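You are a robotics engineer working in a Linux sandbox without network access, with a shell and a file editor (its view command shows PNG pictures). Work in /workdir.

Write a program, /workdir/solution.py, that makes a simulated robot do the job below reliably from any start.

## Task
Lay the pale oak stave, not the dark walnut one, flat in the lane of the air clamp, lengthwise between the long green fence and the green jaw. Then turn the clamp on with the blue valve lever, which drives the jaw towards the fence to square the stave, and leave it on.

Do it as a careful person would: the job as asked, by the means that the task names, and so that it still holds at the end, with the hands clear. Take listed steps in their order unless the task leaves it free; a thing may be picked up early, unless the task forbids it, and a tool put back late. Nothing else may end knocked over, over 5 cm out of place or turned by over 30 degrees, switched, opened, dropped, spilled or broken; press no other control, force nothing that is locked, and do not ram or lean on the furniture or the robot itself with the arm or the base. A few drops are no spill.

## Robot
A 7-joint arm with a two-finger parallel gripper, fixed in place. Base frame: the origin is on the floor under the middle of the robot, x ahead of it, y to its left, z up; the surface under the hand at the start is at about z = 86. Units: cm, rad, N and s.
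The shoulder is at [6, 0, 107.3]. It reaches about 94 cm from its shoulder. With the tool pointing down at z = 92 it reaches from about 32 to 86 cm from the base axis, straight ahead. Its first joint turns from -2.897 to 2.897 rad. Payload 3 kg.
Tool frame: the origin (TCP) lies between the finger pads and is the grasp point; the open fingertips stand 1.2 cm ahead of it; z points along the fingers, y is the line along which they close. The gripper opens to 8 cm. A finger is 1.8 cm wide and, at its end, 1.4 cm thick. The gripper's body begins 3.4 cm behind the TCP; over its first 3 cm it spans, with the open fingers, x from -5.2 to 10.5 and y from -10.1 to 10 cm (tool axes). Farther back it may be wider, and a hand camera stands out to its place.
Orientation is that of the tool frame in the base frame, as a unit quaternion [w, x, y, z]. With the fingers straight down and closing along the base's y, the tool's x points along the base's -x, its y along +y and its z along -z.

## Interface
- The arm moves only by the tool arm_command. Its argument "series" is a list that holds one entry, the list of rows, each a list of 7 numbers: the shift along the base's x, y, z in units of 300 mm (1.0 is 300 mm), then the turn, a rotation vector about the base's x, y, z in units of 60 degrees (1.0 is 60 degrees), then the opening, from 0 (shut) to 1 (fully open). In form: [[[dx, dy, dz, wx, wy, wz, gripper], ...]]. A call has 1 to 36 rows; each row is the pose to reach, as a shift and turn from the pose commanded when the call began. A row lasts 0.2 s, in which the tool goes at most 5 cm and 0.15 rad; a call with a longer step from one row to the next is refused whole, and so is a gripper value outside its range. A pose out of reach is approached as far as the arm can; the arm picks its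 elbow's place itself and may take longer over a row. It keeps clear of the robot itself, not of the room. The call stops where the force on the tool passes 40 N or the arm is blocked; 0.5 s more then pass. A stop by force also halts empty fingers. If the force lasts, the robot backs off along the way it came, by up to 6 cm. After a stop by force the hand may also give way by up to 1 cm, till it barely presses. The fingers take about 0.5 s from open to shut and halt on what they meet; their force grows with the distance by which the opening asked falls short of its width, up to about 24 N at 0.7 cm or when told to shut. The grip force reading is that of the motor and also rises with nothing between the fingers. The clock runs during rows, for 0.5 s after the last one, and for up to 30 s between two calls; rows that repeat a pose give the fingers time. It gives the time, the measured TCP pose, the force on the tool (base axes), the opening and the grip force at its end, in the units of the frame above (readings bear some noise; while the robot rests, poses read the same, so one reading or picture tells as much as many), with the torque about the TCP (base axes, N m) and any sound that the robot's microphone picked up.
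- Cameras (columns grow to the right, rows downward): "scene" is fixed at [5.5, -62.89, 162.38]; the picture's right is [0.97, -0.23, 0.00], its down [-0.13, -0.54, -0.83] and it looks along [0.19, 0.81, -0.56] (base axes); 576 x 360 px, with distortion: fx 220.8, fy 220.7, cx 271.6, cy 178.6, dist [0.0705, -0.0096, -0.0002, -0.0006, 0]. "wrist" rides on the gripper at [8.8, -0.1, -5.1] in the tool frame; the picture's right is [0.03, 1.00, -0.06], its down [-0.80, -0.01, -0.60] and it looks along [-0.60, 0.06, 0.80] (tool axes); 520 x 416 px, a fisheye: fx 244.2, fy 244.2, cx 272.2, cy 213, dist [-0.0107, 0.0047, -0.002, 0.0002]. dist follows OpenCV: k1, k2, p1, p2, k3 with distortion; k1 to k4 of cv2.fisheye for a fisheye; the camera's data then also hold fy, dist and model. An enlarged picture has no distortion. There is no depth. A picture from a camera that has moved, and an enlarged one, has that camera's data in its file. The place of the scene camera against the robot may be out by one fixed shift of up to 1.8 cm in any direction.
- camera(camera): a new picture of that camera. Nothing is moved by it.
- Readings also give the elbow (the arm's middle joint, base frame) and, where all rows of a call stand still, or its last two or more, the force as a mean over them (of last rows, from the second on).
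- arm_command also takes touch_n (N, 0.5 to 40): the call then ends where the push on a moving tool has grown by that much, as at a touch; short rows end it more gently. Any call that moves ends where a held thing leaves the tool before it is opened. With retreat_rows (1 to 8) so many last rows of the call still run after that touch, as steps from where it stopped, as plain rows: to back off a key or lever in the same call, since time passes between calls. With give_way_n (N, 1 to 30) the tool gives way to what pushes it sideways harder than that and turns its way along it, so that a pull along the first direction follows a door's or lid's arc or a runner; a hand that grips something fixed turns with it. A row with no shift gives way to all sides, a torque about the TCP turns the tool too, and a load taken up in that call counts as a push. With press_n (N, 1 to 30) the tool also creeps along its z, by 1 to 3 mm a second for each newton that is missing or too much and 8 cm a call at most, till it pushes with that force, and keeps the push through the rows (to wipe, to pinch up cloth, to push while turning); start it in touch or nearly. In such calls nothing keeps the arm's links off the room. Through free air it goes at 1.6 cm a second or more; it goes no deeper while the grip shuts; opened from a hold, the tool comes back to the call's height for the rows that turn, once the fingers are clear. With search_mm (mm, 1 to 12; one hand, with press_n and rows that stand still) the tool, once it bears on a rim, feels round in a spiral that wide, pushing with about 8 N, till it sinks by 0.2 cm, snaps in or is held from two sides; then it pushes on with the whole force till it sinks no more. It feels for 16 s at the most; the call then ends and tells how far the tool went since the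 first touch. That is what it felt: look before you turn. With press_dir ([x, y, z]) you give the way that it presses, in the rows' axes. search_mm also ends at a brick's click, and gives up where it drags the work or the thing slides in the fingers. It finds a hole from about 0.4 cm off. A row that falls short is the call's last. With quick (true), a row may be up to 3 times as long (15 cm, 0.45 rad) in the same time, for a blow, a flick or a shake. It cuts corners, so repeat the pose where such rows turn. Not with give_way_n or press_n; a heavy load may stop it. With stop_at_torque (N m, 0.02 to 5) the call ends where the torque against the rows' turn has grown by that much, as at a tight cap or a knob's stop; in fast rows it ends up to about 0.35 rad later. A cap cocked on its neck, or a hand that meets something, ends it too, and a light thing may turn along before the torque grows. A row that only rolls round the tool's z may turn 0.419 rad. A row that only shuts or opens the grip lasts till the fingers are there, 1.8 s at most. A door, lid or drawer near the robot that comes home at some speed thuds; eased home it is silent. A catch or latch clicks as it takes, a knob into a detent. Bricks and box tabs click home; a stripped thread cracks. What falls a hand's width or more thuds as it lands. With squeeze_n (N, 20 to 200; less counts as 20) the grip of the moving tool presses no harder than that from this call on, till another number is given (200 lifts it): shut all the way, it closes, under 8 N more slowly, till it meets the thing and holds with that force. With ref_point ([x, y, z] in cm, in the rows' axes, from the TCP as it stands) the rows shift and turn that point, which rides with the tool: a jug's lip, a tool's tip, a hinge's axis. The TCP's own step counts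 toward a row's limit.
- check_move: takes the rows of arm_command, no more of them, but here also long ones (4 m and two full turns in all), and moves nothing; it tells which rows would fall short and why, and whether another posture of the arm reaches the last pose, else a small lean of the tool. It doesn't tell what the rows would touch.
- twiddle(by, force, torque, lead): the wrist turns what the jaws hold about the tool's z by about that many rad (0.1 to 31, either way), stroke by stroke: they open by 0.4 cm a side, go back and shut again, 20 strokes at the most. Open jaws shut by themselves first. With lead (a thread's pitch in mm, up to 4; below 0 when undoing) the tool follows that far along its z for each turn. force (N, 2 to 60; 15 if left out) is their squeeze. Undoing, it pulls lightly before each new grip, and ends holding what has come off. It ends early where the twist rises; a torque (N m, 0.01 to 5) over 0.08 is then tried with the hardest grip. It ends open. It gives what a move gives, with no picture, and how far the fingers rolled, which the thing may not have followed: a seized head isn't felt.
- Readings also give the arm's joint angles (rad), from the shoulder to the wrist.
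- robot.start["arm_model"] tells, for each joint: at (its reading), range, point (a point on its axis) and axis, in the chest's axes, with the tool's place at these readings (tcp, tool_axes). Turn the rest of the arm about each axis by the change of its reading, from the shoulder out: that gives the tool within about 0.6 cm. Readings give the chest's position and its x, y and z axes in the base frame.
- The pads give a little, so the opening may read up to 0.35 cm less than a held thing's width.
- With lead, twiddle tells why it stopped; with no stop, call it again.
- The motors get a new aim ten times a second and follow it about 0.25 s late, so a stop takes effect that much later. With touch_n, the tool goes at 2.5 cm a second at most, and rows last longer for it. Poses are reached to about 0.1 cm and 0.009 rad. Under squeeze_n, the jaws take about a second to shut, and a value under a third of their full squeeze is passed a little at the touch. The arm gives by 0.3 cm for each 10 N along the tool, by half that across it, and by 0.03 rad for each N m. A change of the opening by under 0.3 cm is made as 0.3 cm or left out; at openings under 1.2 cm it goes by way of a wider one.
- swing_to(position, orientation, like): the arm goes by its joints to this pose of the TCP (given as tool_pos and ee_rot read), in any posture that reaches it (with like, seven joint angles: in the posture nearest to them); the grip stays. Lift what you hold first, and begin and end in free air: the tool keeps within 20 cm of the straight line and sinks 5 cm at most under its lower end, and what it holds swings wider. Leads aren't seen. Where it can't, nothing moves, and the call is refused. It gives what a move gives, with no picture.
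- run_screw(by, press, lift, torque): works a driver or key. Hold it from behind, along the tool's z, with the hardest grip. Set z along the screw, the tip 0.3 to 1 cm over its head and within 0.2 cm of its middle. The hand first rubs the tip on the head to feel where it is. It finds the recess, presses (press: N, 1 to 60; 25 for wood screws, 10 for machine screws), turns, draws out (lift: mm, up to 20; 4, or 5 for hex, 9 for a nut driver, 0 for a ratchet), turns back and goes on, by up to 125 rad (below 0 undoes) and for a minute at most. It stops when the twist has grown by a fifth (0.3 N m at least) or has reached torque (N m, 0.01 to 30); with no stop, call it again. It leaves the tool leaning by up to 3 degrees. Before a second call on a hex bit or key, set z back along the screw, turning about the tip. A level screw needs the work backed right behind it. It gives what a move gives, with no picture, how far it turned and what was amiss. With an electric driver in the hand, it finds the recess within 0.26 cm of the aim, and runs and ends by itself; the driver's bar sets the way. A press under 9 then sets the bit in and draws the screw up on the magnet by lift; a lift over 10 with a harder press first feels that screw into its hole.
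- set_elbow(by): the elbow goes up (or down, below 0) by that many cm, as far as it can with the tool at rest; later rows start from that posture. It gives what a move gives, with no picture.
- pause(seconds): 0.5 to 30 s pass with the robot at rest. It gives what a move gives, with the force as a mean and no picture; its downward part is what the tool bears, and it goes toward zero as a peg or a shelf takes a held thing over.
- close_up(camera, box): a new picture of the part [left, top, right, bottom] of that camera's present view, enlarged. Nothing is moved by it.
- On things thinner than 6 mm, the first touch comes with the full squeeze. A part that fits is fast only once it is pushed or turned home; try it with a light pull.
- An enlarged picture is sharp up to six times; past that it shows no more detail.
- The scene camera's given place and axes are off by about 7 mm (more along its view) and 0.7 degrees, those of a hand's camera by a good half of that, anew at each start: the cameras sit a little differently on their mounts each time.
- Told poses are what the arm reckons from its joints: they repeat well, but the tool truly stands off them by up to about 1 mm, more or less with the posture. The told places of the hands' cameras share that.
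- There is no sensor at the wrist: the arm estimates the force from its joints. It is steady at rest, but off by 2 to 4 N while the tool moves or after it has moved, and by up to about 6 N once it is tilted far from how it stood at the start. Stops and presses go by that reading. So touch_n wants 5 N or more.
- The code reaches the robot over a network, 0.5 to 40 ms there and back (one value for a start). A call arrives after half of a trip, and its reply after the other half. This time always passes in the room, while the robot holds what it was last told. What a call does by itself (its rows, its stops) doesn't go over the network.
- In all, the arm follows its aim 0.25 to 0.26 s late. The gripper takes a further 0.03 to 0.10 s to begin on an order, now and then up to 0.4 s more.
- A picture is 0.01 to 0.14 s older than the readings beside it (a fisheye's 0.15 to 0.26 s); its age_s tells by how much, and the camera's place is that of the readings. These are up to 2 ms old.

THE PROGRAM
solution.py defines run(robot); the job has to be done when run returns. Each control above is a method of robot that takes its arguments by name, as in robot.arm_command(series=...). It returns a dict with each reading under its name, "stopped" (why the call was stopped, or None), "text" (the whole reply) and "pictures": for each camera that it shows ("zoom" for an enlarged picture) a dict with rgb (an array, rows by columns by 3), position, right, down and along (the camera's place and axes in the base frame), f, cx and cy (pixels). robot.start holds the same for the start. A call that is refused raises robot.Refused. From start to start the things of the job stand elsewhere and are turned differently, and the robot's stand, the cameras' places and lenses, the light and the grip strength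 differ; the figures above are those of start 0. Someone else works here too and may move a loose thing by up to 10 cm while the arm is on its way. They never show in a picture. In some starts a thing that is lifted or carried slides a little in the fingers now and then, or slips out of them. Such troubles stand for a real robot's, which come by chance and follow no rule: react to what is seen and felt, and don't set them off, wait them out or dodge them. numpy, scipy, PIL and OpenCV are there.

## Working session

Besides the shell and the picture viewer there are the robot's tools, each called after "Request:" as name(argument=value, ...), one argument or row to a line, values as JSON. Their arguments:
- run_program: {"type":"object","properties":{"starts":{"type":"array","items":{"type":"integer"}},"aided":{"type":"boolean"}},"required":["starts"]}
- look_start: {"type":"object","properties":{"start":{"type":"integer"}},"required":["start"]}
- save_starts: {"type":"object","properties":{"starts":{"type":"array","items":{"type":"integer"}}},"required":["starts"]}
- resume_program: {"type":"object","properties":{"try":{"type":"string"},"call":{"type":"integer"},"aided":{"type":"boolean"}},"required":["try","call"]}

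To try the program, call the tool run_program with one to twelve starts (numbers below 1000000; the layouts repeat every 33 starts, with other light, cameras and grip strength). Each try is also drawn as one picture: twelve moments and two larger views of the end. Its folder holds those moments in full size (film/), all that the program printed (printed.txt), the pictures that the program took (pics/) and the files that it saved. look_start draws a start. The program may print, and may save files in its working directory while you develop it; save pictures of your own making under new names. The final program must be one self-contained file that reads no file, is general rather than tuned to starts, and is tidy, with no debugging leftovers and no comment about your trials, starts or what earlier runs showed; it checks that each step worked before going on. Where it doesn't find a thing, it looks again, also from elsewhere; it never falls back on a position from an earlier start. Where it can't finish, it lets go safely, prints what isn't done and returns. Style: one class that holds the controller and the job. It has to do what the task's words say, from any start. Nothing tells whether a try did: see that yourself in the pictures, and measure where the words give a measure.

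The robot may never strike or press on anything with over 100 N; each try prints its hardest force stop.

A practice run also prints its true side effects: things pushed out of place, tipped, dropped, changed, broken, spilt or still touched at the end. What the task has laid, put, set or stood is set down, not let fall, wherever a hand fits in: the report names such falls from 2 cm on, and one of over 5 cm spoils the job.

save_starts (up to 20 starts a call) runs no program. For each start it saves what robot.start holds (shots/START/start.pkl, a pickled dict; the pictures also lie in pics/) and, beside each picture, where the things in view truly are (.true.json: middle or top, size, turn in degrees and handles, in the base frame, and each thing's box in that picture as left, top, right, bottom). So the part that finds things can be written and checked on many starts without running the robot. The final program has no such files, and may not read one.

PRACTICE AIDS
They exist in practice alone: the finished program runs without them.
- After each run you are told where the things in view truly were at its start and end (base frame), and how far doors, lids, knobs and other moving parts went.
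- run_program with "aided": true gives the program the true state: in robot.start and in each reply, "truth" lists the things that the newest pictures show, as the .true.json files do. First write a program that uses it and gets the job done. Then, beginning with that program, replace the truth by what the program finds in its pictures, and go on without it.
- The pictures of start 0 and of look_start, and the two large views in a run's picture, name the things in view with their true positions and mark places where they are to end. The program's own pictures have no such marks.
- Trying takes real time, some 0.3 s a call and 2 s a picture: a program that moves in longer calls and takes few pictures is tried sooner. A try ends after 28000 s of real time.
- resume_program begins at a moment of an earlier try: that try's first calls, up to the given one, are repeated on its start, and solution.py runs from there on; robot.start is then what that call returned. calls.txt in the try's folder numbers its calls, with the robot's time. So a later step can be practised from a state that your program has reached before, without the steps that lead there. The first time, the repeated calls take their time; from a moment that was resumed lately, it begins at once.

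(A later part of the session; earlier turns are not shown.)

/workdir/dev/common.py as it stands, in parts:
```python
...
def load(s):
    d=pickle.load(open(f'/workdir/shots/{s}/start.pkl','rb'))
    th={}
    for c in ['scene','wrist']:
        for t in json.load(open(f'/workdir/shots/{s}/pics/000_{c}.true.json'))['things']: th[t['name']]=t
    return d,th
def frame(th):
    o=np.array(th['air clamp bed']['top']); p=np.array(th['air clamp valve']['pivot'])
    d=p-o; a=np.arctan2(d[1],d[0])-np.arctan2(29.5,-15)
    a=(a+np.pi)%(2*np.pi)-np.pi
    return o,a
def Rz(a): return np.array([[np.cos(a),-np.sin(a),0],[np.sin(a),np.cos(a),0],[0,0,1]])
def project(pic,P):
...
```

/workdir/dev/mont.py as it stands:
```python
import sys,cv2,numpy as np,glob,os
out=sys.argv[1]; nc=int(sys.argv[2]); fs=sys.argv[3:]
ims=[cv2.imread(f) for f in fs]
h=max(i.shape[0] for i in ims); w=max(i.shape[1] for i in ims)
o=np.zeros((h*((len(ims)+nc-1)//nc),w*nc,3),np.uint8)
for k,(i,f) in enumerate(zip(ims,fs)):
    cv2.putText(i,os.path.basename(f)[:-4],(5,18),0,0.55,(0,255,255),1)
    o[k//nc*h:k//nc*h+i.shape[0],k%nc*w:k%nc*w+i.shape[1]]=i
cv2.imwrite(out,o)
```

```bash
cd /workdir && ls runs/011_start0 && cut -c1-210 runs/011_start0/log.txt
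```

```text
calls.txt
film
film.png
log.txt
pics
printed.txt
solution.py
view01.pkl
view02.pkl
view03.pkl
view04.pkl
view05.pkl
view06.pkl
view07.pkl
view08.pkl
view09.pkl
view10.pkl
view11.pkl
view12.pkl
view13.pkl
[0.0] spot_clamp => True clamp (64.00 35.00 88.00 | 37.5 0.0 0.0)
[2.3]   send 6 {} op 1.0 -> True (-31.99 0.00 43.91 | -0.1 0.0 0.3) F [-0.8  0.6 -1.3] gap 8.0 0.1 None 
[4.0]   send 6 {} op 1.0 -> True (-24.02 2.03 30.03 | -0.1 14.1 -0.1) F [-1.2 -0.6  0.3] gap 8.0 0.1 None 
[4.0] look 1 (-24.02 2.03 30.03 | -0.1 14.1 -0.1)
[4.0] spot_clamp => True clamp (64.00 35.00 88.00 | 37.5 0.0 0.0)
[4.0]   align [0. 0. 0. 0. 0. 0.] -> [ 0.746 -0.728  0.002  0.025  0.     0.   ] [1.   1.   1.   0.97] [ 0.017 -0.016 -0.005  0.     0.     0.003]
[4.0] align_clamp => True clamp (65.03 34.88 88.00 | 38.9 0.0 0.0)
[7.1]   send 10 {} op 1.0 -> True (-15.01 -5.05 22.00 | 63.1 0.4 -0.2) F [-1.6  0.7  0.7] gap 8.0 0.0 None 
[7.1] look 2 (-15.01 -5.05 22.00 | 63.1 0.4 -0.2)
[11.3]   send 18 {} op 1.0 -> True (-14.98 5.09 22.04 | -62.8 -0.2 -0.1) F [ 0.2 -1.3 -0.4] gap 8.0 0.0 None 
[11.3] look 3 (-14.98 5.09 22.04 | -62.8 -0.2 -0.1)
[11.3]   align [0. 0. 0. 0. 0. 0.] -> [ 0.51   0.105 -0.259  0.006  0.     0.   ] [1.   0.95 0.99 0.95] [-0.078  0.208  0.492 -0.005  0.002  0.001]
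[11.3] align_clamp => True clamp (65.37 35.28 87.74 | 39.3 0.0 0.0)
[14.0]   send 10 {} op 0.0 -> True (-18.02 -0.08 13.97 | 0.0 0.2 0.1) F [-1.  -0.3  0.4] gap 0.0 18.8 None 
[15.1]   send 3 {} op 0.0 -> True (-17.95 0.00 6.54 | 0.0 0.1 0.1) F [-1.7 -0.4  0.2] gap 0.0 18.2 None 
[20.2]   send 31 {'touch_n': 7.0} op 0.0 -> False (-17.98 0.01 1.56 | 0.0 0.1 0.1) F [-0.7  0.1  2.1] gap 0.0 19.2 stopped in row 23: the force on the tool changed by as much as was asked; the commanded pose no
[22.3]   send 8 {} op 0.0 -> True (-18.06 0.02 14.00 | -0.1 -0.1 -0.0) F [-1.1 -1.3 -0.1] gap 0.0 18.3 None 
[22.3] feel_bed => None clamp (65.37 35.28 88.10 | 39.3 0.0 0.0)
[22.3]   align [0. 0. 0. 0. 0. 0.] -> [ 0.017 -0.007  0.    -0.001  0.     0.   ] [1.   0.95 0.99 0.96] [-0.053  0.427  0.22  -0.005  0.002  0.001]
[22.3] align_clamp => True clamp (65.38 35.28 88.10 | 39.2 0.0 0.0)
[25.6]   send 13 {} op 1.0 -> True (-20.94 27.09 21.01 | 90.2 0.1 -0.0) F [-0.4 -0.7  0.5] gap 8.0 0.2 None 
[25.6] look 4 (-20.94 27.09 21.01 | 90.2 0.1 -0.0)
[25.6] read_lever => 0.049 
[29.0]   send 14 {} op 1.0 -> True (-14.98 -20.06 19.95 | -0.4 16.9 0.0) F [-0.6  0.   1. ] gap 8.0 0.1 None 
[29.0] look 5 (-14.98 -20.06 19.95 | -0.4 16.9 0.0)
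[29.0] match_stave => [0.933, [-14.8, -18.4, -0.5, 0.131, 0.0, 0.0]] 
[29.0] match_stave => [0.836, [-14.8, -18.4, 1.5, 0.131, 0.0, 0.0]] 
[29.0] match_stave => [0.902, [-15.2, -18.4, 0.5, 0.131, 0.0, 0.0]] 
[29.0]   align [-14.8  -18.4   -0.5    0.13   0.     0.  ] -> [-1.4690e+01 -1.8218e+01 -2.7900e-01  1.1900e-01  1.7000e-02  0.0000e+00] [1. 1. 1. 1.] 
[29.0]   align [-14.69 -18.22  -0.5    0.12   0.     0.  ] -> [-14.73  -18.214  -0.5     0.118   0.      0.   ] [1. 1. 1. 1.] 
[29.0] spot_stave => (-14.73 -18.21 -0.50 | 6.8 0.0 0.0) base (65.49 11.86 87.60 | 46.0 0.0 0.0)
[29.0] plan_grip => ['(-23.67 -19.27 0.85 | 6.8 0.0 0.0)', np.False_] 
[30.8]   send 5 {} op 1.0 -> True (-23.72 -19.32 8.99 | 6.9 0.1 -0.2) F [-0.7 -0.2 -0.9] gap 8.0 0.1 None 
[33.5]   send 11 {'touch_n': 7.0} op 1.0 -> True (-23.62 -19.28 3.98 | 6.9 0.2 -0.2) F [-1.5 -1.1  0.3] gap 8.0 0.1 None 
[33.5] look 6 (-23.62 -19.28 3.98 | 6.9 0.2 -0.2)
[33.5] still_there => True 
[33.5] hover => True 
[35.6]   send 8 {'touch_n': 7.0} op 1.0 -> True (-23.73 -19.22 0.94 | 6.5 -0.3 0.1) F [-1.1  0.2 -0.2] gap 8.0 0.0 None 
[37.4]   send 5 {} op 0.0 -> True (-23.74 -19.22 0.92 | 6.5 -0.3 0.1) F [-3.   1.5  4.3] gap 6.0 23.7 None 
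[37.4] take => True 
[43.9]   send 30 {'touch_n': 12.0} op 0.0 -> True (-37.96 -20.99 0.92 | 0.0 0.0 0.3) F [0.4 1.2 1.6] gap 6.0 23.8 None 
[43.9] draw_clear => None 
[46.0]   send 5 {} op 1.0 -> True (-37.96 -20.99 0.92 | 0.0 0.0 0.3) F [0.7 0.4 1.6] gap 7.99 0.1 None 
[48.2]   send 8 {} op 1.0 -> True (-37.96 -21.00 13.07 | 0.0 0.0 0.3) F [-0.3 -1.   0.2] gap 7.99 0.0 None 
[49.5]   send 4 {} op 1.0 -> True (-28.96 -20.92 19.97 | 0.1 17.1 -0.4) F [-2.1  0.1  0.8] gap 7.99 0.0 None 
[49.5] look 7 (-28.96 -20.92 19.97 | 0.1 17.1 -0.4)
[49.5] match_stave => [0.941, [-28.8, -21.2, -0.5, 0.0, 0.0, 0.0]] 
[49.5] match_stave => [0.846, [-30.0, -20.8, 1.5, 0.0, 0.0, 0.0]] 
[49.5] match_stave => [0.88, [-28.8, -21.2, 0.5, 0.0, 0.0, 0.0]] 
[49.5]   align [-28.8 -21.2  -0.5   0.    0.    0. ] -> [-2.8779e+01 -2.1013e+01 -2.7500e-01  7.0000e-03  1.2000e-02  0.0000e+00] [1. 1. 1. 1.] 
[49.5]   align [-2.878e+01 -2.101e+01 -5.000e-01  1.000e-02  0.000e+00  0.000e+00] -> [-2.8814e+01 -2.1016e+01 -5.0000e-01  7.0000e-03  0.0000e+00  0.0000e+00] [1. 1. 1. 1.] 
[49.5] spot_stave => (-28.81 -21.02 -0.50 | 0.4 0.0 0.0) base (56.34 0.78 87.60 | 39.6 0.0 0.0)
[49.5] plan_grip => ['(-28.81 -21.02 -0.40 | 0.4 0.0 0.0)', True] 
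[51.1]   send 4 {} op 1.0 -> True (-28.83 -21.07 9.06 | 0.3 0.1 0.7) F [-1.3 -1.1  0.4] gap 7.99 0.1 None 
[54.0]   send 12 {'touch_n': 7.0} op 1.0 -> True (-28.78 -21.04 3.98 | 0.4 -0.1 -0.5) F [-0.5  0.2 -0.9] gap 7.99 0.0 None 
[54.0] look 8 (-28.78 -21.04 3.98 | 0.4 -0.1 -0.5)
[54.0] still_there => True 
[54.0] hover => True 
[56.5]   send 10 {'touch_n': 7.0} op 1.0 -> True (-28.85 -20.97 -0.43 | 0.4 -0.1 0.2) F [-2.  -0.1  0.3] gap 7.99 0.0 None 
[58.3]   send 5 {} op 0.0 -> True (-28.85 -20.96 -0.43 | 0.4 -0.1 0.1) F [-2.8  0.5  0.3] gap 6.0 24.3 None 
[58.3] take => True 
[60.6]   send 9 {} op 0.0 -> True (-28.86 -21.09 3.06 | 0.4 -0.1 0.1) F [-2.2 -0.8 -3.5] gap 6.0 23.3 None 
[65.1]   send 20 {'touch_n': 10.0} op 0.0 -> True (-37.91 -20.99 3.16 | -0.1 0.5 0.0) F [-0.1  0.2 -3.2] gap 6.0 24.0 None 
[72.8]   send 36 {'touch_n': 10.0} op 0.0 -> True (-38.02 -2.96 3.14 | -0.1 0.0 -0.1) F [-0.6 -0.1 -3.4] gap 6.0 24.0 None 
[74.8]   send 7 {'touch_n': 10.0} op 0.0 -> True (-37.98 -0.05 3.07 | -0.1 0.1 0.0) F [-0.4  0.1 -2.8] gap 6.0 23.4 None 
[82.5]   send 36 {'touch_n': 10.0} op 0.0 -> True (-20.04 -0.02 2.99 | -0.1 0.1 0.0) F [-1.7 -0.3 -3.9] gap 6.0 24.2 None 
[90.2]   send 36 {'touch_n': 10.0} op 0.0 -> True (-2.03 -0.00 3.11 | 0.3 -0.2 -0.1) F [-1.8 -0.2 -3.1] gap 6.0 23.9 None 
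[91.8]   send 5 {'touch_n': 10.0} op 0.0 -> True (0.01 -0.04 3.12 | -0.3 -0.2 -0.1) F [-1.5 -1.5 -4.5] gap 6.0 23.8 None 
[94.5]   send 23 {'touch_n': 6.0} op 0.0 -> False (0.08 -0.03 1.56 | -0.3 -0.3 0.0) F [-1.4 -0.3 -2.8] gap 6.0 23.4 stopped in row 11: the force on the tool changed by as much as was asked; the commanded pose n
[94.5] set_down => True 
[94.5] carry => True 
[96.2]   send 5 {} op 1.0 -> True (0.07 -0.02 1.55 | -0.3 -0.3 0.0) F [-1.3 -0.2 -0.5] gap 8.0 0.1 None 
[98.2]   send 7 {} op 1.0 -> True (-0.02 -0.03 13.03 | -0.3 -0.2 -0.1) F [-1.6 -0.7 -2. ] gap 8.0 0.1 None 
[99.5]   send 4 {} op 1.0 -> True (-7.93 0.05 20.02 | 0.1 17.1 0.1) F [-0.4 -1.1 -0.2] gap 8.0 0.0 None 
[99.5] look 9 (-7.93 0.05 20.02 | 0.1 17.1 0.1)
[99.5] match_stave => [0.806, [2.4, -0.0, -0.5, 0.0, 0.0, 0.0]] 
[99.5] match_stave => [0.983, [-0.0, -0.0, 1.5, 0.0, 0.0, 0.0]] 
[99.5] match_stave => [0.953, [0.4, -0.0, 0.5, 0.0, 0.0, 0.0]] 
[99.5]   align [-0.  -0.   1.5  0.   0.   0. ] -> [ 0.021 -0.033  1.951 -0.002  0.016  0.   ] [1. 1. 1. 1.] 
[99.5]   align [ 0.02 -0.03  1.5  -0.    0.    0.  ] -> [ 0.117 -0.032  1.5   -0.002  0.     0.   ] [1. 1. 1. 1.] 
[99.5] spot_stave => (0.12 -0.03 1.50 | -0.1 0.0 0.0) base (65.49 35.33 89.60 | 39.1 0.0 0.0)
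[103.1]   send 14 {} op 1.0 -> True (-21.03 26.99 20.96 | 90.2 0.3 0.1) F [-0.7  0.4 -0.2] gap 8.0 0.1 None 
[103.1] look 10 (-21.03 26.99 20.96 | 90.2 0.3 0.1)
[103.1] read_lever => 0.023 
[104.8]   send 5 {} op 0.0 -> True (-6.32 26.86 17.19 | 90.2 0.1 0.2) F [0.3 1.3 0.3] gap 0.0 18.8 None 
[105.9]   send 3 {} op 0.0 -> True (-6.38 26.82 12.70 | 89.7 -0.2 -0.2) F [-0.1  0.5 -0.4] gap 0.0 19.3 None 
[108.2]   send 9 {'touch_n': 7.0} op 0.0 -> True (-6.38 26.89 9.19 | 90.0 0.0 0.1) F [-1.1  0.6  1.2] gap 0.0 18.6 None 
[115.4]   send 33 {} op 0.0 -> True (-11.79 35.88 9.27 | 89.6 -0.1 -0.5) F [14.2  1.1 -2.1] gap 0.0 18.7 None 
[119.8]   send 29 {'touch_n': 6.0} op 0.0 -> False (-12.75 36.08 9.27 | 89.7 -0.2 -0.7) F [ 5.9  1.5 -1. ] gap 0.0 18.6 stopped in row 19: the force on the tool changed by as much as was asked; the commanded po
[121.1]   send 4 {} op 0.0 -> True (-11.73 36.00 9.19 | 90.2 0.1 -0.3) F [-1.3 -0.6  0.5] gap 0.0 18.5 None 
[122.6]   send 5 {} op 0.0 -> True (-11.72 35.94 17.05 | 90.1 0.1 -0.3) F [-0.3  1.  -0.8] gap 0.0 18.4 None 
[124.1]   send 5 {} op 0.0 -> True (-21.03 27.04 20.95 | 89.7 -0.1 0.0) F [-0.9  0.8 -0.4] gap 0.0 18.7 None 
[124.1] look 11 (-21.03 27.04 20.95 | 89.7 -0.1 0.0)
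[124.1] read_lever => 1.534 
[125.9]   send 6 {} op 1.0 -> True (-29.97 11.98 26.06 | 90.0 -0.0 0.3) F [-1.3  0.8  0.7] gap 7.97 0.0 None 
[129.0]   send 13 {} op 1.0 -> True (-25.99 0.03 30.00 | 0.2 0.0 -0.1) F [-0.6  0.2 -0.6] gap 7.97 0.0 None 
[129.0] look 12 (-25.99 0.03 30.00 | 0.2 0.0 -0.1)
[129.0] match_stave => [0.843, [1.6, -0.0, -0.5, 0.0, 0.0, 0.0]] 
[129.0] match_stave => [0.967, [-0.0, -0.0, 1.5, 0.0, 0.0, 0.0]] 
[129.0] match_stave => [0.913, [1.2, -0.0, 0.5, 0.0, 0.0, 0.0]] 
[129.0]   align [-0.  -0.   1.5  0.   0.   0. ] -> [-5.670e-01  9.100e-02  2.305e+00 -2.000e-03  1.200e-02  0.000e+00] [1. 1. 1. 1.] 
[129.0] spot_stave => (-0.57 0.09 2.31 | -0.1 0.7 -0.0) base (64.89 35.00 90.41 | 39.1 0.7 -0.0)
[130.6]   send 4 {} op 1.0 -> True (-15.98 -2.04 29.87 | 0.0 8.7 -0.1) F [-0.3  0.1  0.3] gap 7.97 0.2 None 
[130.6] look 13 (-15.98 -2.04 29.87 | 0.0 8.7 -0.1)
[130.6] match_stave => [0.852, [0.8, -0.0, -0.5, 0.0, 0.0, 0.0]] 
[130.6] match_stave => [0.994, [-0.0, -0.0, 1.5, 0.0, 0.0, 0.0]] 
[130.6] match_stave => [0.956, [0.4, -0.0, 0.5, 0.0, 0.0, 0.0]] 
[130.6]   align [-0.  -0.   1.5  0.   0.   0. ] -> [-3.130e-01 -6.400e-02  2.009e+00 -1.000e-03  1.800e-02  0.000e+00] [1. 1. 1. 1.] 
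[130.6]   align [-0.31 -0.06  1.5  -0.    0.    0.  ] -> [-0.046 -0.035  1.5   -0.002  0.     0.   ] [1. 1. 1. 1.] 
[130.6] spot_stave => (-0.05 -0.04 1.50 | -0.1 0.0 0.0) base (65.37 35.23 89.60 | 39.1 0.0 0.0)
[130.6] jaw_travel => 0.6 
```

```bash
cd /workdir && grep -n "read_lever" runs/011_start13/log.txt; awk '/read_lever/{n++} n>=2' runs/011_start13/log.txt | cut -c1-230; echo;  awk '/read_lever/{n++} n==2' runs/011_start28/log.txt | cut -c1-230
```

```text
23:[27.2] read_lever => 0.016 
80:[99.1] read_lever => 0.041 
89:[113.3] read_lever => 0.708 
98:[125.2] read_lever => 0.718 
107:[136.5] read_lever => 0.713 
116:[148.6] read_lever => 0.741 
[99.1] read_lever => 0.041 
[100.7]   send 5 {} op 0.0 -> True (-6.31 26.92 17.19 | 89.9 -0.1 0.0) F [-1.6 -1.6 -1.2] gap 0.0 17.6 None 
[101.8]   send 3 {} op 0.0 -> True (-6.39 27.06 12.73 | 89.9 0.4 -0.3) F [-0.7 -1.9  0.3] gap 0.0 18.2 None 
[104.1]   send 9 {'touch_n': 7.0} op 0.0 -> True (-6.29 27.03 9.21 | 89.9 -0.2 -0.1) F [-1.5 -2.3  0. ] gap 0.0 17.1 None 
[109.0]   send 33 {} op 0.0 -> False (-7.65 32.75 9.29 | 89.1 0.1 -0.7) F [ 1.6 -3.9 -2.8] gap 0.0 17.8 stopped in row 22: the arm was blocked (forearm on something outside); the commanded pose is now the measured one 
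[110.3]   send 4 {} op 0.0 -> True (-7.34 31.83 9.29 | 89.1 -0.0 -0.6) F [-1.5 -0.4  0.2] gap 0.0 17.9 None 
[111.8]   send 5 {} op 0.0 -> True (-7.33 31.70 17.08 | 89.1 -0.0 -0.6) F [-0.4 -1.  -1.3] gap 0.0 17.8 None 
[113.3]   send 5 {} op 0.0 -> True (-21.03 27.12 20.99 | 90.0 0.3 0.0) F [-0.4  0.2 -1.3] gap 0.0 17.3 None 
[113.3] look 11 (-21.03 27.12 20.99 | 90.0 0.3 0.0)
[113.3] read_lever => 0.708 
[114.9]   send 5 {} op 0.0 -> True (-6.77 31.95 17.14 | 90.0 0.0 0.0) F [-2.4 -1.8  1.1] gap 0.0 17.9 None 
[116.0]   send 3 {} op 0.0 -> True (-6.91 32.00 12.76 | 90.0 -0.0 -0.1) F [-1.2 -0.4  0.7] gap 0.0 17.9 None 
[118.3]   send 9 {'touch_n': 7.0} op 0.0 -> True (-6.88 31.99 9.12 | 90.0 -0.0 -0.1) F [-0.3 -0.2  2. ] gap 0.0 18.4 None 
[120.8]   send 21 {} op 0.0 -> False (-7.78 32.78 9.29 | 88.6 0.1 -0.8) F [ 2.7 -3.7 -1.3] gap 0.0 18.0 stopped in row 10: the arm was blocked (hand on something outside); the commanded pose is now the measured one 
[122.1]   send 4 {} op 0.0 -> True (-7.40 31.87 9.33 | 88.6 -0.0 -0.6) F [-0.7  1.4 -0.8] gap 0.0 17.4 None 
[123.7]   send 5 {} op 0.0 -> True (-7.44 31.87 17.02 | 88.6 -0.0 -0.6) F [-1.9 -1.8 -0.8] gap 0.0 17.5 None 
[125.2]   send 5 {} op 0.0 -> True (-20.98 27.02 20.97 | 90.3 -0.1 -0.2) F [ 0.4 -1.7  0.4] gap 0.0 17.8 None 
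[125.2] look 12 (-20.98 27.02 20.97 | 90.3 -0.1 -0.2)
[125.2] read_lever => 0.718 
[126.7]   send 5 {} op 0.0 -> True (-6.86 32.02 17.16 | 89.8 0.1 0.5) F [-0.4 -0.   0.2] gap 0.0 17.9 None 
[127.8]   send 3 {} op 0.0 -> True (-6.98 32.03 12.78 | 90.3 0.3 -0.4) F [-1.8 -1.3  0.2] gap 0.0 17.1 None 
[130.2]   send 9 {'touch_n': 7.0} op 0.0 -> True (-6.90 32.08 9.21 | 89.9 -0.0 -0.1) F [-0.7 -1.9  1.5] gap 0.0 17.4 None 
[132.2]   send 21 {} op 0.0 -> False (-7.72 32.82 9.16 | 89.2 0.1 -0.6) F [ 1.3 -3.3  0.3] gap 0.0 17.4 stopped in row 8: the arm was blocked (forearm on something outside); the commanded pose is now the measured one 
[133.5]   send 4 {} op 0.0 -> True (-7.22 31.83 9.19 | 89.4 0.1 -0.4) F [-1.1  1.3  0.5] gap 0.0 17.8 None 
[135.0]   send 5 {} op 0.0 -> True (-7.26 31.82 17.00 | 89.4 0.1 -0.4) F [-2.1 -0.5 -0.1] gap 0.0 17.7 None 
[136.5]   send 5 {} op 0.0 -> True (-21.00 26.98 20.96 | 89.9 -0.0 -0.1) F [-0.8 -0.3 -0.3] gap 0.0 17.1 None 
[136.5] look 13 (-21.00 26.98 20.96 | 89.9 -0.0 -0.1)
[136.5] read_lever => 0.713 
[138.1]   send 5 {} op 0.0 -> True (-6.90 32.07 17.15 | 89.9 -0.1 0.0) F [-0.3 -0.8  0. ] gap 0.0 17.7 None 
[139.2]   send 3 {} op 0.0 -> True (-6.84 32.02 12.74 | 90.4 0.1 0.2) F [-0.7  0.5 -0.1] gap 0.0 17.5 None 
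[141.5]   send 9 {'touch_n': 7.0} op 0.0 -> True (-6.88 31.99 9.24 | 89.9 -0.1 -0.2) F [-1.5 -1.2  0.9] gap 0.0 18.3 None 
[144.3]   send 21 {} op 0.0 -> False (-7.94 32.83 9.27 | 88.5 0.3 -0.7) F [ 2.  -3.3 -2.4] gap 0.0 17.7 stopped in row 12: the arm was blocked (hand on something outside); the commanded pose is now the measured one 
[145.6]   send 4 {} op 0.0 -> True (-7.67 31.94 9.31 | 88.6 0.2 -0.5) F [-1.3 -0.9 -1. ] gap 0.0 17.5 None 
[147.1]   send 5 {} op 0.0 -> True (-7.63 31.87 16.99 | 88.6 0.2 -0.5) F [-0.  -0.5  0.6] gap 0.0 18.0 None 
[148.6]   send 5 {} op 0.0 -> True (-21.04 27.03 21.03 | 89.9 -0.1 -0.3) F [-1.  -0.2  0.1] gap 0.0 17.5 None 
[148.6] look 14 (-21.04 27.03 21.03 | 89.9 -0.1 -0.3)
[148.6] read_lever => 0.741 
[148.6] set_down => False 
[149.6]   send 2 {} op 0.0 -> True (-21.04 27.03 22.01 | 89.9 0.0 -0.3) F [-1.9 -1.1 -1.6] gap 0.0 17.4 None 

[98.2] read_lever => 0.003 
[99.7]   send 5 {} op 0.0 -> True (-6.40 26.74 17.23 | 90.3 -0.1 0.0) F [-0.9  0.1  0.2] gap 0.0 15.6 None 
[100.8]   send 3 {} op 0.0 -> True (-6.39 26.67 12.66 | 89.8 -0.1 0.0) F [-0.2 -0.6  0.7] gap 0.0 15.9 None 
[103.0]   send 8 {'touch_n': 7.0} op 0.0 -> True (-6.35 26.74 9.25 | 90.3 -0.1 0.1) F [-0.8 -0.6  1.1] gap 0.0 16.2 None 
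[110.3]   send 34 {} op 0.0 -> True (-11.74 35.85 9.24 | 89.5 -0.1 -0.7) F [17.9  0.8 -3.4] gap 0.0 14.9 None 
[113.8]   send 29 {'touch_n': 6.0} op 0.0 -> False (-12.56 36.06 9.23 | 89.4 -0.1 -0.9) F [ 3.5  0.9 -0.9] gap 0.0 16.3 stopped in row 15: the force on the tool changed by as much as was asked; the commanded pose now lies on the r
[115.1]   send 4 {} op 0.0 -> True (-11.47 36.07 9.13 | 89.9 0.2 -0.6) F [-0.2 -0.3  1.2] gap 0.0 15.9 None 
[116.6]   send 5 {} op 0.0 -> True (-11.45 36.06 17.08 | 89.9 0.2 -0.6) F [-0.7 -0.5  0.2] gap 0.0 16.1 None 
[118.2]   send 5 {} op 0.0 -> True (-21.01 27.03 21.03 | 89.9 -0.1 0.0) F [0.1 0.5 0.6] gap 0.0 15.7 None 
[118.2] look 11 (-21.01 27.03 21.03 | 89.9 -0.1 0.0)
```

View /workdir/runs/011_start13/film.png

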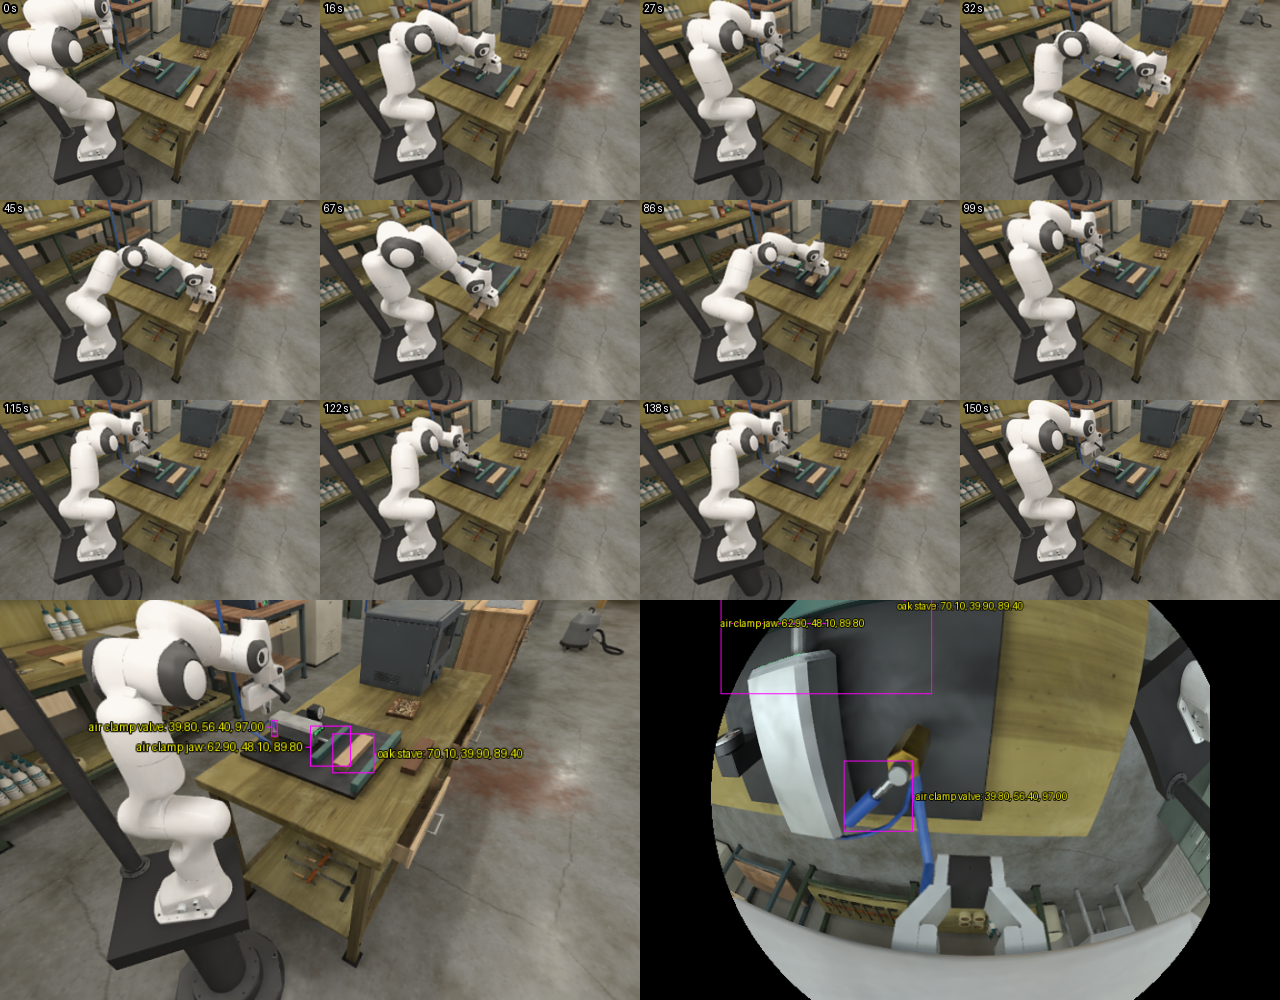

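```bash
cd /workdir && ls runs/011_start13/film runs/011_start13/pics | head -60; tail -30 runs/011_start13/calls.txt | cut -c1-200; python3 - <<'EOF'
import pickle
d=pickle.load(open('/workdir/shots/13/start.pkl','rb'))
print(d.keys()); print(d['arm_model'])
EOF
```

```text
runs/011_start13/film:
00_0s.png
01_16s.png
02_27s.png
03_32s.png
04_45s.png
05_67s.png
06_86s.png
07_99s.png
08_115s.png
09_122s.png
10_138s.png
11_150s.png

runs/011_start13/pics:
000_scene.json
000_scene.png
000_wrist.json
000_wrist.png
003_wrist.json
003_wrist.png
006_wrist.json
006_wrist.png
008_wrist.json
008_wrist.png
017_wrist.json
017_wrist.png
019_wrist.json
019_wrist.png
023_wrist.json
023_wrist.png
027_wrist.json
027_wrist.png
030_wrist.json
030_wrist.png
051_wrist.json
051_wrist.png
054_wrist.json
054_wrist.png
063_wrist.json
063_wrist.png
073_wrist.json
073_wrist.png
082_wrist.json
082_wrist.png
092_wrist.json
092_wrist.png
45 109.0 s arm_command
46 110.3 s arm_command
47 111.8 s arm_command
48 113.3 s arm_command
49 113.3 s camera
50 114.9 s arm_command
51 116.0 s arm_command
52 118.3 s arm_command
53 120.8 s arm_command
54 122.1 s arm_command
55 123.7 s arm_command
56 125.2 s arm_command
57 125.2 s camera
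58 126.7 s arm_command
59 127.8 s arm_command
60 130.2 s arm_command
61 132.2 s arm_command
62 133.5 s arm_command
63 135.0 s arm_command
64 136.5 s arm_command
65 136.5 s camera
66 138.1 s arm_command
67 139.2 s arm_command
68 141.5 s arm_command
69 144.3 s arm_command
70 145.6 s arm_command
71 147.1 s arm_command
72 148.6 s arm_command
73 148.6 s camera
74 149.6 s arm_command
dict_keys(['stopped', 'text', 't', 'tool_pos', 'ee_rot', 'force', 'torque', 'finger_gap', 'finger_force', 'joint angles', 'elbow', 'chest position', 'chest axes', 'pictures', 'arm_model'])
{'at': [1.10567, -0.42551, 0.04922, 2.11569, 0.02234, 1.45107, 1.14895], 'range': [[-2.86234, 2.86234], [-1.72788, 1.72788], [-2.86234, 2.86234], [0.10472, 3.03687], [-2.86234, 2.86234], [-0.57596, 3.12414], [-3.64774, 2.07694]], 'point': [[6.0, 0.0, 0.0], [6.0, 0.0, 0.0], [0.15, -11.66, 28.78], [3.15, -4.77, 32.18], [19.04, 30.97, 35.78], [19.04, 30.97, 35.78], [22.64, 39.0, 25.08]], 'axis': [[0.0, 0.0, 1.0], [-0.8938, 0.4485, 0.0], [-0.1852, -0.369, 0.9108], [-0.9128, 0.4079, -0.0203], [0.4073, 0.9055, -0.1195], [-0.9119, 0.4104, 0.0018], [-0.0016, 0.0007, -1.0]], 'slides': [False, False, False, False, False, False, False], 'tcp': [22.62, 39.01, 15.08], 'tool_axes': [[-1.0, 0.001, 0.0016], [0.001, 1.0, 0.0007], [-0.0016, 0.0007, -1.0]]}
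```

```bash
cd /workdir && python3 dev/mont.py /tmp/m.png 2 shots/13/pics/000_scene.png shots/13/pics/000_wrist.png shots/0/pics/000_scene.png runs/011_start13/pics/*3_wrist.png
```

```text
(no output)
```

View /tmp/m.png

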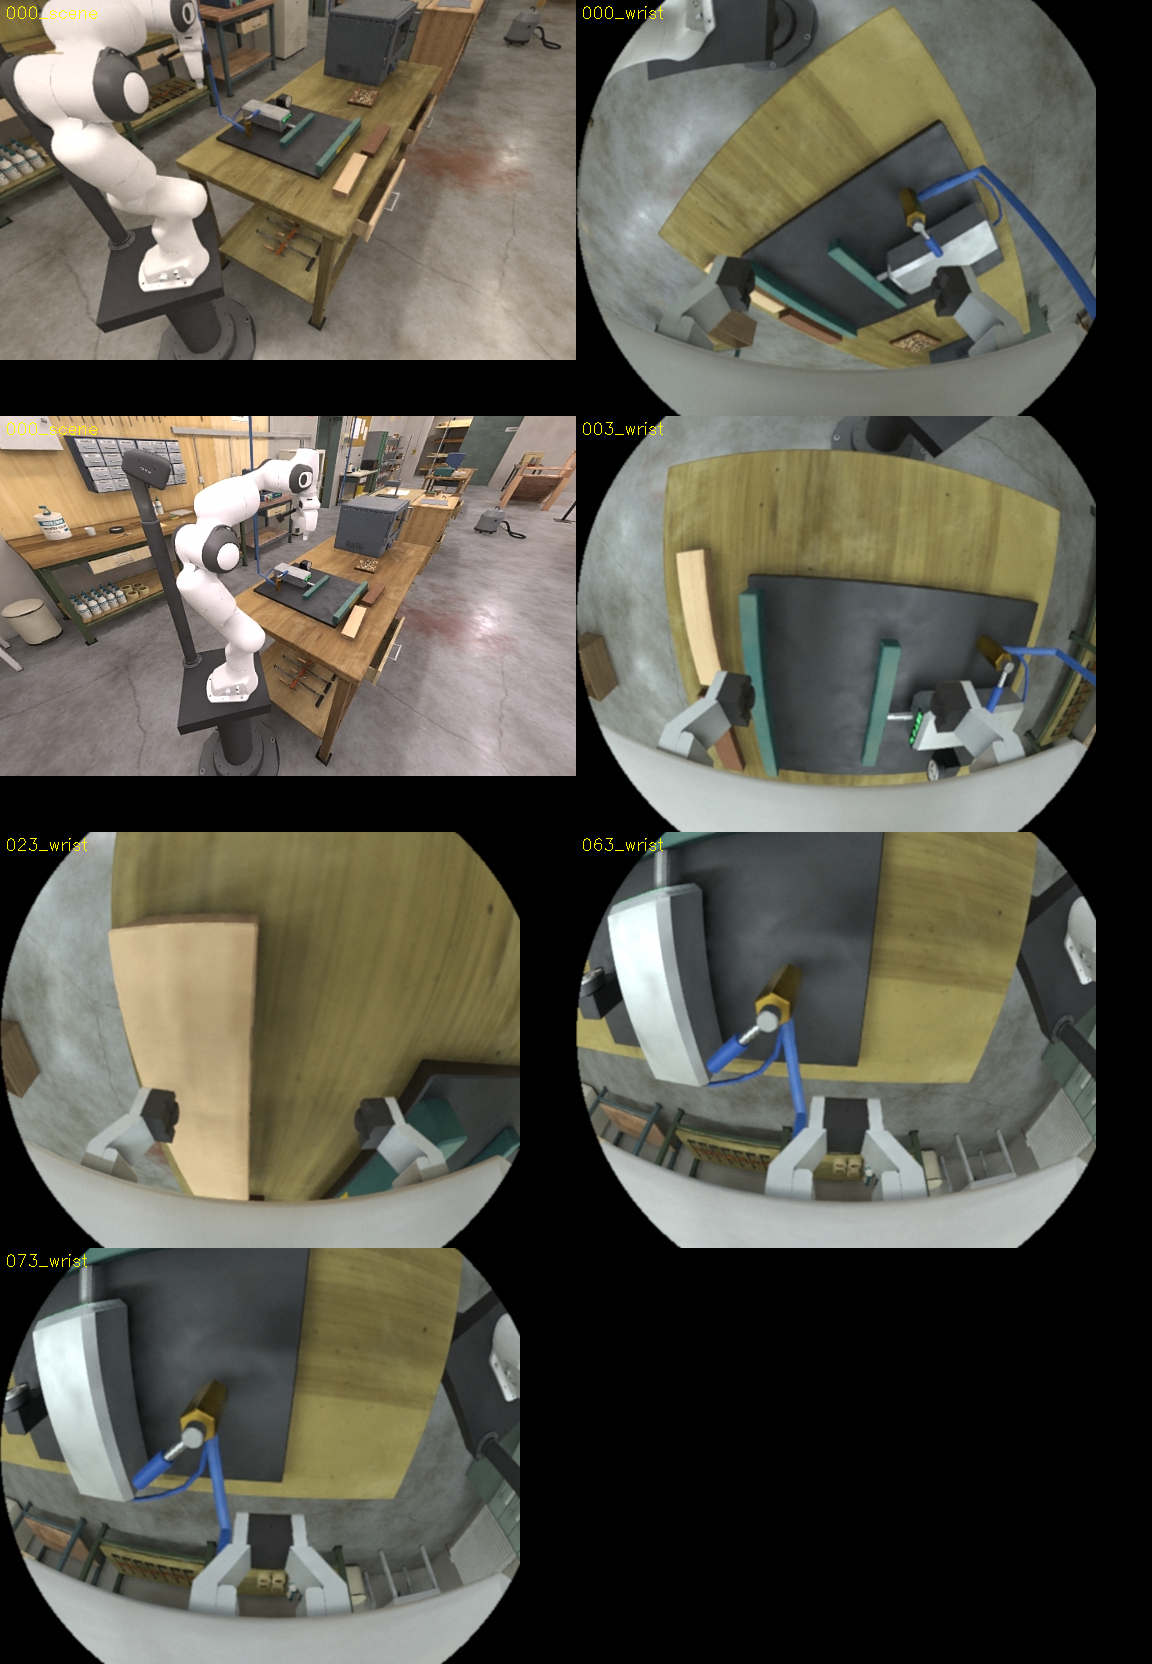

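```bash
cd /workdir && grep -v "match_stave\|  align" runs/011_start7/log.txt | awk '/plan_grip/{n++} n>=1' | cut -c1-200 | head -75
```

```text
[28.5] plan_grip => ['(-25.30 -16.73 0.85 | 2.2 0.0 0.0)', np.False_] 
[30.3]   send 5 {} op 1.0 -> True (-25.35 -16.60 8.92 | 2.4 0.1 0.3) F [-0.3 -1.1  1.2] gap 8.01 0.0 None 
[33.0]   send 11 {'touch_n': 7.0} op 1.0 -> True (-25.22 -16.80 4.09 | 2.3 -0.1 0.1) F [ 0.8  0.6 -1.4] gap 8.01 0.0 None 
[33.0] look 6 (-25.22 -16.80 4.09 | 2.3 -0.1 0.1)
[33.0] still_there => True 
[33.0] hover => True 
[35.2]   send 8 {'touch_n': 7.0} op 1.0 -> True (-25.33 -16.77 0.84 | 1.9 -0.0 -0.3) F [-1.4  0.9  0. ] gap 8.01 0.1 None 
[36.9]   send 5 {} op 0.0 -> True (-25.31 -16.72 0.82 | 2.0 -0.1 -0.0) F [-1.   1.4  0.1] gap 6.01 24.1 None 
[36.9] take => True 
[44.2]   send 34 {'touch_n': 12.0} op 0.0 -> True (-40.79 -20.93 0.88 | -0.1 0.2 -0.2) F [-1.1  2.5 -1.2] gap 5.98 23.9 None 
[44.2] draw_clear => None 
[46.0]   send 5 {} op 1.0 -> True (-40.78 -20.94 0.98 | -0.1 0.2 -0.2) F [-0.6  1.7 -2. ] gap 7.99 0.0 None 
[48.1]   send 8 {} op 1.0 -> True (-40.76 -21.02 13.04 | -0.1 0.2 -0.2) F [-1.2  0.9 -0.1] gap 7.99 0.0 None 
[49.6]   send 5 {} op 1.0 -> True (-29.07 -20.89 19.96 | 0.3 17.2 -0.0) F [ 0.8  1.  -0.7] gap 7.99 0.1 None 
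[49.6] look 7 (-29.07 -20.89 19.96 | 0.3 17.2 -0.0)
[49.6] spot_stave => (-28.77 -20.99 -0.50 | -0.2 0.0 0.0) base (58.64 10.85 88.23 | 42.5 0.0 0.0)
[49.6] plan_grip => ['(-28.77 -20.99 -0.40 | -0.2 0.0 0.0)', True] 
[51.2]   send 4 {} op 1.0 -> True (-28.79 -21.01 8.94 | -0.5 0.1 0.0) F [-0.3  1.2 -0.2] gap 7.99 0.2 None 
[53.9]   send 11 {'touch_n': 7.0} op 1.0 -> True (-28.74 -21.00 4.10 | -0.5 0.1 0.0) F [-0.9  0.8  0.4] gap 7.99 0.1 None 
[53.9] look 8 (-28.74 -21.00 4.10 | -0.5 0.1 0.0)
[53.9] still_there => True 
[53.9] hover => True 
[56.7]   send 11 {'touch_n': 7.0} op 1.0 -> True (-28.80 -20.98 -0.39 | 0.1 -0.3 -0.2) F [-0.6  1.1 -0.7] gap 7.99 0.0 None 
[58.4]   send 5 {} op 0.0 -> True (-28.78 -20.96 -0.39 | 0.1 -0.3 0.0) F [-0.7  0.1  0.3] gap 6.01 24.2 None 
[58.4] take => True 
[60.5]   send 8 {} op 0.0 -> False (-28.72 -21.03 3.07 | -0.5 -0.1 0.1) F [-1.2 -0.3  0.5] gap 0.0 19.0 stopped in row 8: the held thing left the tool; the commanded pose is now the measured one 
[60.5] set_down => False 
[60.5] carry => False 
[62.4]   send 5 {} op 1.0 -> True (-28.72 -21.02 3.07 | -0.5 -0.1 0.1) F [-1.1 -0.3  0.4] gap 8.01 0.0 None 
[64.1]   send 6 {} op 1.0 -> True (-28.75 -20.98 13.01 | -0.5 -0.1 0.1) F [-1.7  2.4 -0.4] gap 8.01 0.0 None 
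[65.4]   send 4 {} op 1.0 -> True (-28.70 -20.99 19.97 | -0.0 17.2 0.3) F [ 0.5  1.6 -1.9] gap 8.01 0.1 None 
[65.4] look 9 (-28.70 -20.99 19.97 | -0.0 17.2 0.3)
[65.4] spot_stave => (-28.79 -21.01 -0.50 | -0.1 0.0 0.0) base (58.64 10.82 88.23 | 42.6 0.0 0.0)
[65.4] plan_grip => ['(-28.79 -21.01 -0.40 | -0.1 0.0 0.0)', True] 
[67.0]   send 4 {} op 1.0 -> True (-28.80 -21.12 8.97 | -0.1 0.1 -0.2) F [-0.9  1.   0.1] gap 8.01 0.1 None 
[69.8]   send 11 {'touch_n': 7.0} op 1.0 -> True (-28.80 -20.98 4.07 | -0.1 0.1 -0.2) F [-1.5  0.9 -1.8] gap 8.01 0.1 None 
[69.8] look 10 (-28.80 -20.98 4.07 | -0.1 0.1 -0.2)
[69.8] still_there => True 
[69.8] hover => True 
[72.3]   send 10 {'touch_n': 7.0} op 1.0 -> True (-28.74 -21.00 -0.42 | 0.1 -0.1 0.3) F [-1.7 -0.2 -1. ] gap 8.01 0.1 None 
[74.0]   send 5 {} op 0.0 -> True (-28.75 -20.99 -0.41 | -0.1 -0.1 0.2) F [-2.   0.3 -1. ] gap 6.01 23.9 None 
[74.0] take => True 
[76.3]   send 9 {} op 0.0 -> False (-28.84 -21.02 3.08 | -0.1 0.0 0.0) F [-1.3  1.2 -0.1] gap 0.0 18.6 stopped in row 9: the held thing left the tool; the commanded pose is now the measured one 
[76.3] set_down => False 
[76.3] carry => False 
[78.2]   send 5 {} op 1.0 -> True (-28.78 -21.02 3.08 | 0.1 0.0 0.0) F [-1.1  1.7 -0.9] gap 8.01 0.1 None 
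[80.0]   send 6 {} op 1.0 -> True (-28.84 -20.99 12.97 | 0.1 0.0 0.0) F [-0.6  0.2 -0.6] gap 8.01 0.1 None 
[81.3]   send 4 {} op 1.0 -> True (-28.83 -21.06 20.07 | -0.1 16.9 -0.2) F [-1.1  0.4 -1. ] gap 8.01 0.1 None 
[81.3] look 11 (-28.83 -21.06 20.07 | -0.1 16.9 -0.2)
[81.3] spot_stave => (-28.81 -20.68 -0.50 | -0.1 0.0 0.0) base (58.40 11.05 88.23 | 42.5 0.0 0.0)
[81.3] plan_grip => ['(-28.81 -20.68 -0.40 | -0.1 0.0 0.0)', True] 
[82.9]   send 4 {} op 1.0 -> True (-28.84 -20.70 8.97 | 0.2 0.5 0.3) F [-1.3  0.9 -0.8] gap 8.01 0.1 None 
[85.6]   send 11 {'touch_n': 7.0} op 1.0 -> True (-28.81 -20.67 3.94 | -0.3 -0.3 -0.2) F [ 0.5 -1.4 -0.7] gap 8.01 0.0 None 
[85.6] look 12 (-28.81 -20.67 3.94 | -0.3 -0.3 -0.2)
[85.6] still_there => True 
[85.6] hover => True 
[88.2]   send 10 {'touch_n': 7.0} op 1.0 -> True (-28.76 -20.67 -0.39 | -0.3 0.2 0.1) F [-1.4  1.  -0.6] gap 8.01 0.1 None 
[89.9]   send 5 {} op 0.0 -> True (-28.77 -20.66 -0.40 | 0.2 0.2 0.1) F [-2.   1.7  0.4] gap 6.01 24.2 None 
[89.9] take => True 
[92.2]   send 9 {} op 0.0 -> True (-28.79 -20.64 3.13 | -0.3 0.2 0.1) F [-0.8  1.2 -4. ] gap 6.01 23.7 None 
[96.8]   send 20 {'touch_n': 10.0} op 0.0 -> True (-38.00 -20.76 3.10 | 0.3 -0.3 -0.2) F [ 0.   0.9 -3. ] gap 6.01 24.1 None 
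[104.5]   send 36 {'touch_n': 10.0} op 0.0 -> True (-38.03 -2.94 3.12 | -0.2 0.3 -0.0) F [ 1.3  2.  -3.6] gap 6.01 23.9 None 
[106.5]   send 7 {'touch_n': 10.0} op 0.0 -> True (-37.99 0.01 3.11 | 0.2 -0.4 0.2) F [-1.6  0.5 -4.9] gap 6.01 23.8 None 
[114.2]   send 36 {'touch_n': 10.0} op 0.0 -> True (-19.97 0.01 3.09 | -0.1 -0.3 -0.1) F [-1.2  0.2 -5.1] gap 6.01 24.1 None 
[121.9]   send 36 {'touch_n': 10.0} op 0.0 -> True (-2.01 -0.01 3.09 | -0.2 0.1 0.1) F [-3.5  1.5 -3.2] gap 6.01 23.3 None 
[123.4]   send 5 {'touch_n': 10.0} op 0.0 -> True (-0.01 0.03 3.10 | 0.4 0.2 0.2) F [-0.2  0.2 -2.3] gap 6.01 23.8 None 
[126.1]   send 22 {'touch_n': 6.0} op 0.0 -> False (0.04 0.02 1.64 | 0.4 0.1 0.1) F [-0.8  1.5 -2.9] gap 6.01 24.1 stopped in row 11: the force on the tool changed by as much as was asked; the command
[126.1] set_down => True 
[126.1] carry => True 
[127.8]   send 5 {} op 1.0 -> True (0.04 0.02 1.64 | 0.4 0.1 0.1) F [-1.3  1.7  1.1] gap 8.01 0.1 None 
[129.8]   send 7 {} op 1.0 -> True (0.02 0.06 12.96 | 0.4 0.1 0.1) F [-1.1  0.7 -0.4] gap 8.01 0.0 None 
[131.1]   send 4 {} op 1.0 -> True (-8.02 -0.10 20.00 | -0.1 17.1 -0.1) F [-0.2  0.8 -0.5] gap 8.01 0.0 None 
[131.1] look 13 (-8.02 -0.10 20.00 | -0.1 17.1 -0.1)
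[131.1] spot_stave => (0.02 -0.02 1.50 | 0.1 0.0 0.0) base (65.60 45.78 90.23 | 42.8 0.0 0.0)
[134.7]   send 14 {} op 1.0 -> True (-20.94 27.06 20.97 | 90.0 0.1 -0.0) F [-0.8  1.3 -0.7] gap 8.01 0.1 None 
```

```bash
cd /workdir/dev && cat > t_pipe.py <<'EOF'
from common import *
import os
# vertical pipe: vote over (x,y) using blue pixels along z in start wrist pictures of all layouts
X,Y=np.meshgrid(np.arange(-25,-9,.1),np.arange(38,54,.1))
for z0,z1 in ((8,16),(16,24),(24,34)):
  tot=0;per=[]
  for s in range(33):
    d,th=load(s); o,a=frame(th); acc=0
    for cam in ['wrist']:
        p=d['pictures'][cam]; im=p['rgb'].astype(np.float32); b=((im[...,2]-np.maximum(im[...,0],im[...,1]))/(im[...,2]+10)>0.2).astype(np.float32)
        for z in np.linspace(z0,z1,8):
            m=project(p,np.stack([X,Y,X*0+z],-1)@Rz(a).T+o).astype(np.float32)
            acc=acc+cv2.remap(b,m[...,0],m[...,1],cv2.INTER_LINEAR)/8
    tot=tot+acc; per.append(acc)
  t=cv2.GaussianBlur(tot,(0,0),3); i=np.unravel_index(t.argmax(),t.shape); print(z0,z1,X[i],Y[i],t.max(),np.round([p[i] for p in per],1))
EOF
python3 t_pipe.py
```

```text
8 16 -17.099999999999888 43.60000000000008 13.859488 [0.8 0.1 0.  0.  1.  0.5 0.  0.4 1.  0.5 0.6 0.7 1.  1.  0.  0.  0.  1.
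 0.9 0.  0.  1.  0.  0.  0.9 1.  0.9 0.  1.  1.  1.  0.  0. ]
16 24 -17.19999999999989 44.000000000000085 13.2474575 [1.  0.1 0.  0.  1.  0.8 0.  0.  1.  0.4 0.7 1.  1.  1.  0.  0.  0.  1.
 1.  0.  0.  1.  0.  0.  0.9 1.  0.  0.  1.  0.9 0.8 0.  0. ]
24 34 -16.899999999999885 44.40000000000009 9.086142 [0.  0.1 0.  0.  1.  0.2 0.  0.  0.4 0.6 1.  0.9 0.1 1.  0.  0.  0.  1.
 1.  0.  0.  1.  0.  0.  1.  0.6 0.  0.  0.6 0.  0.  0.  0. ]
```

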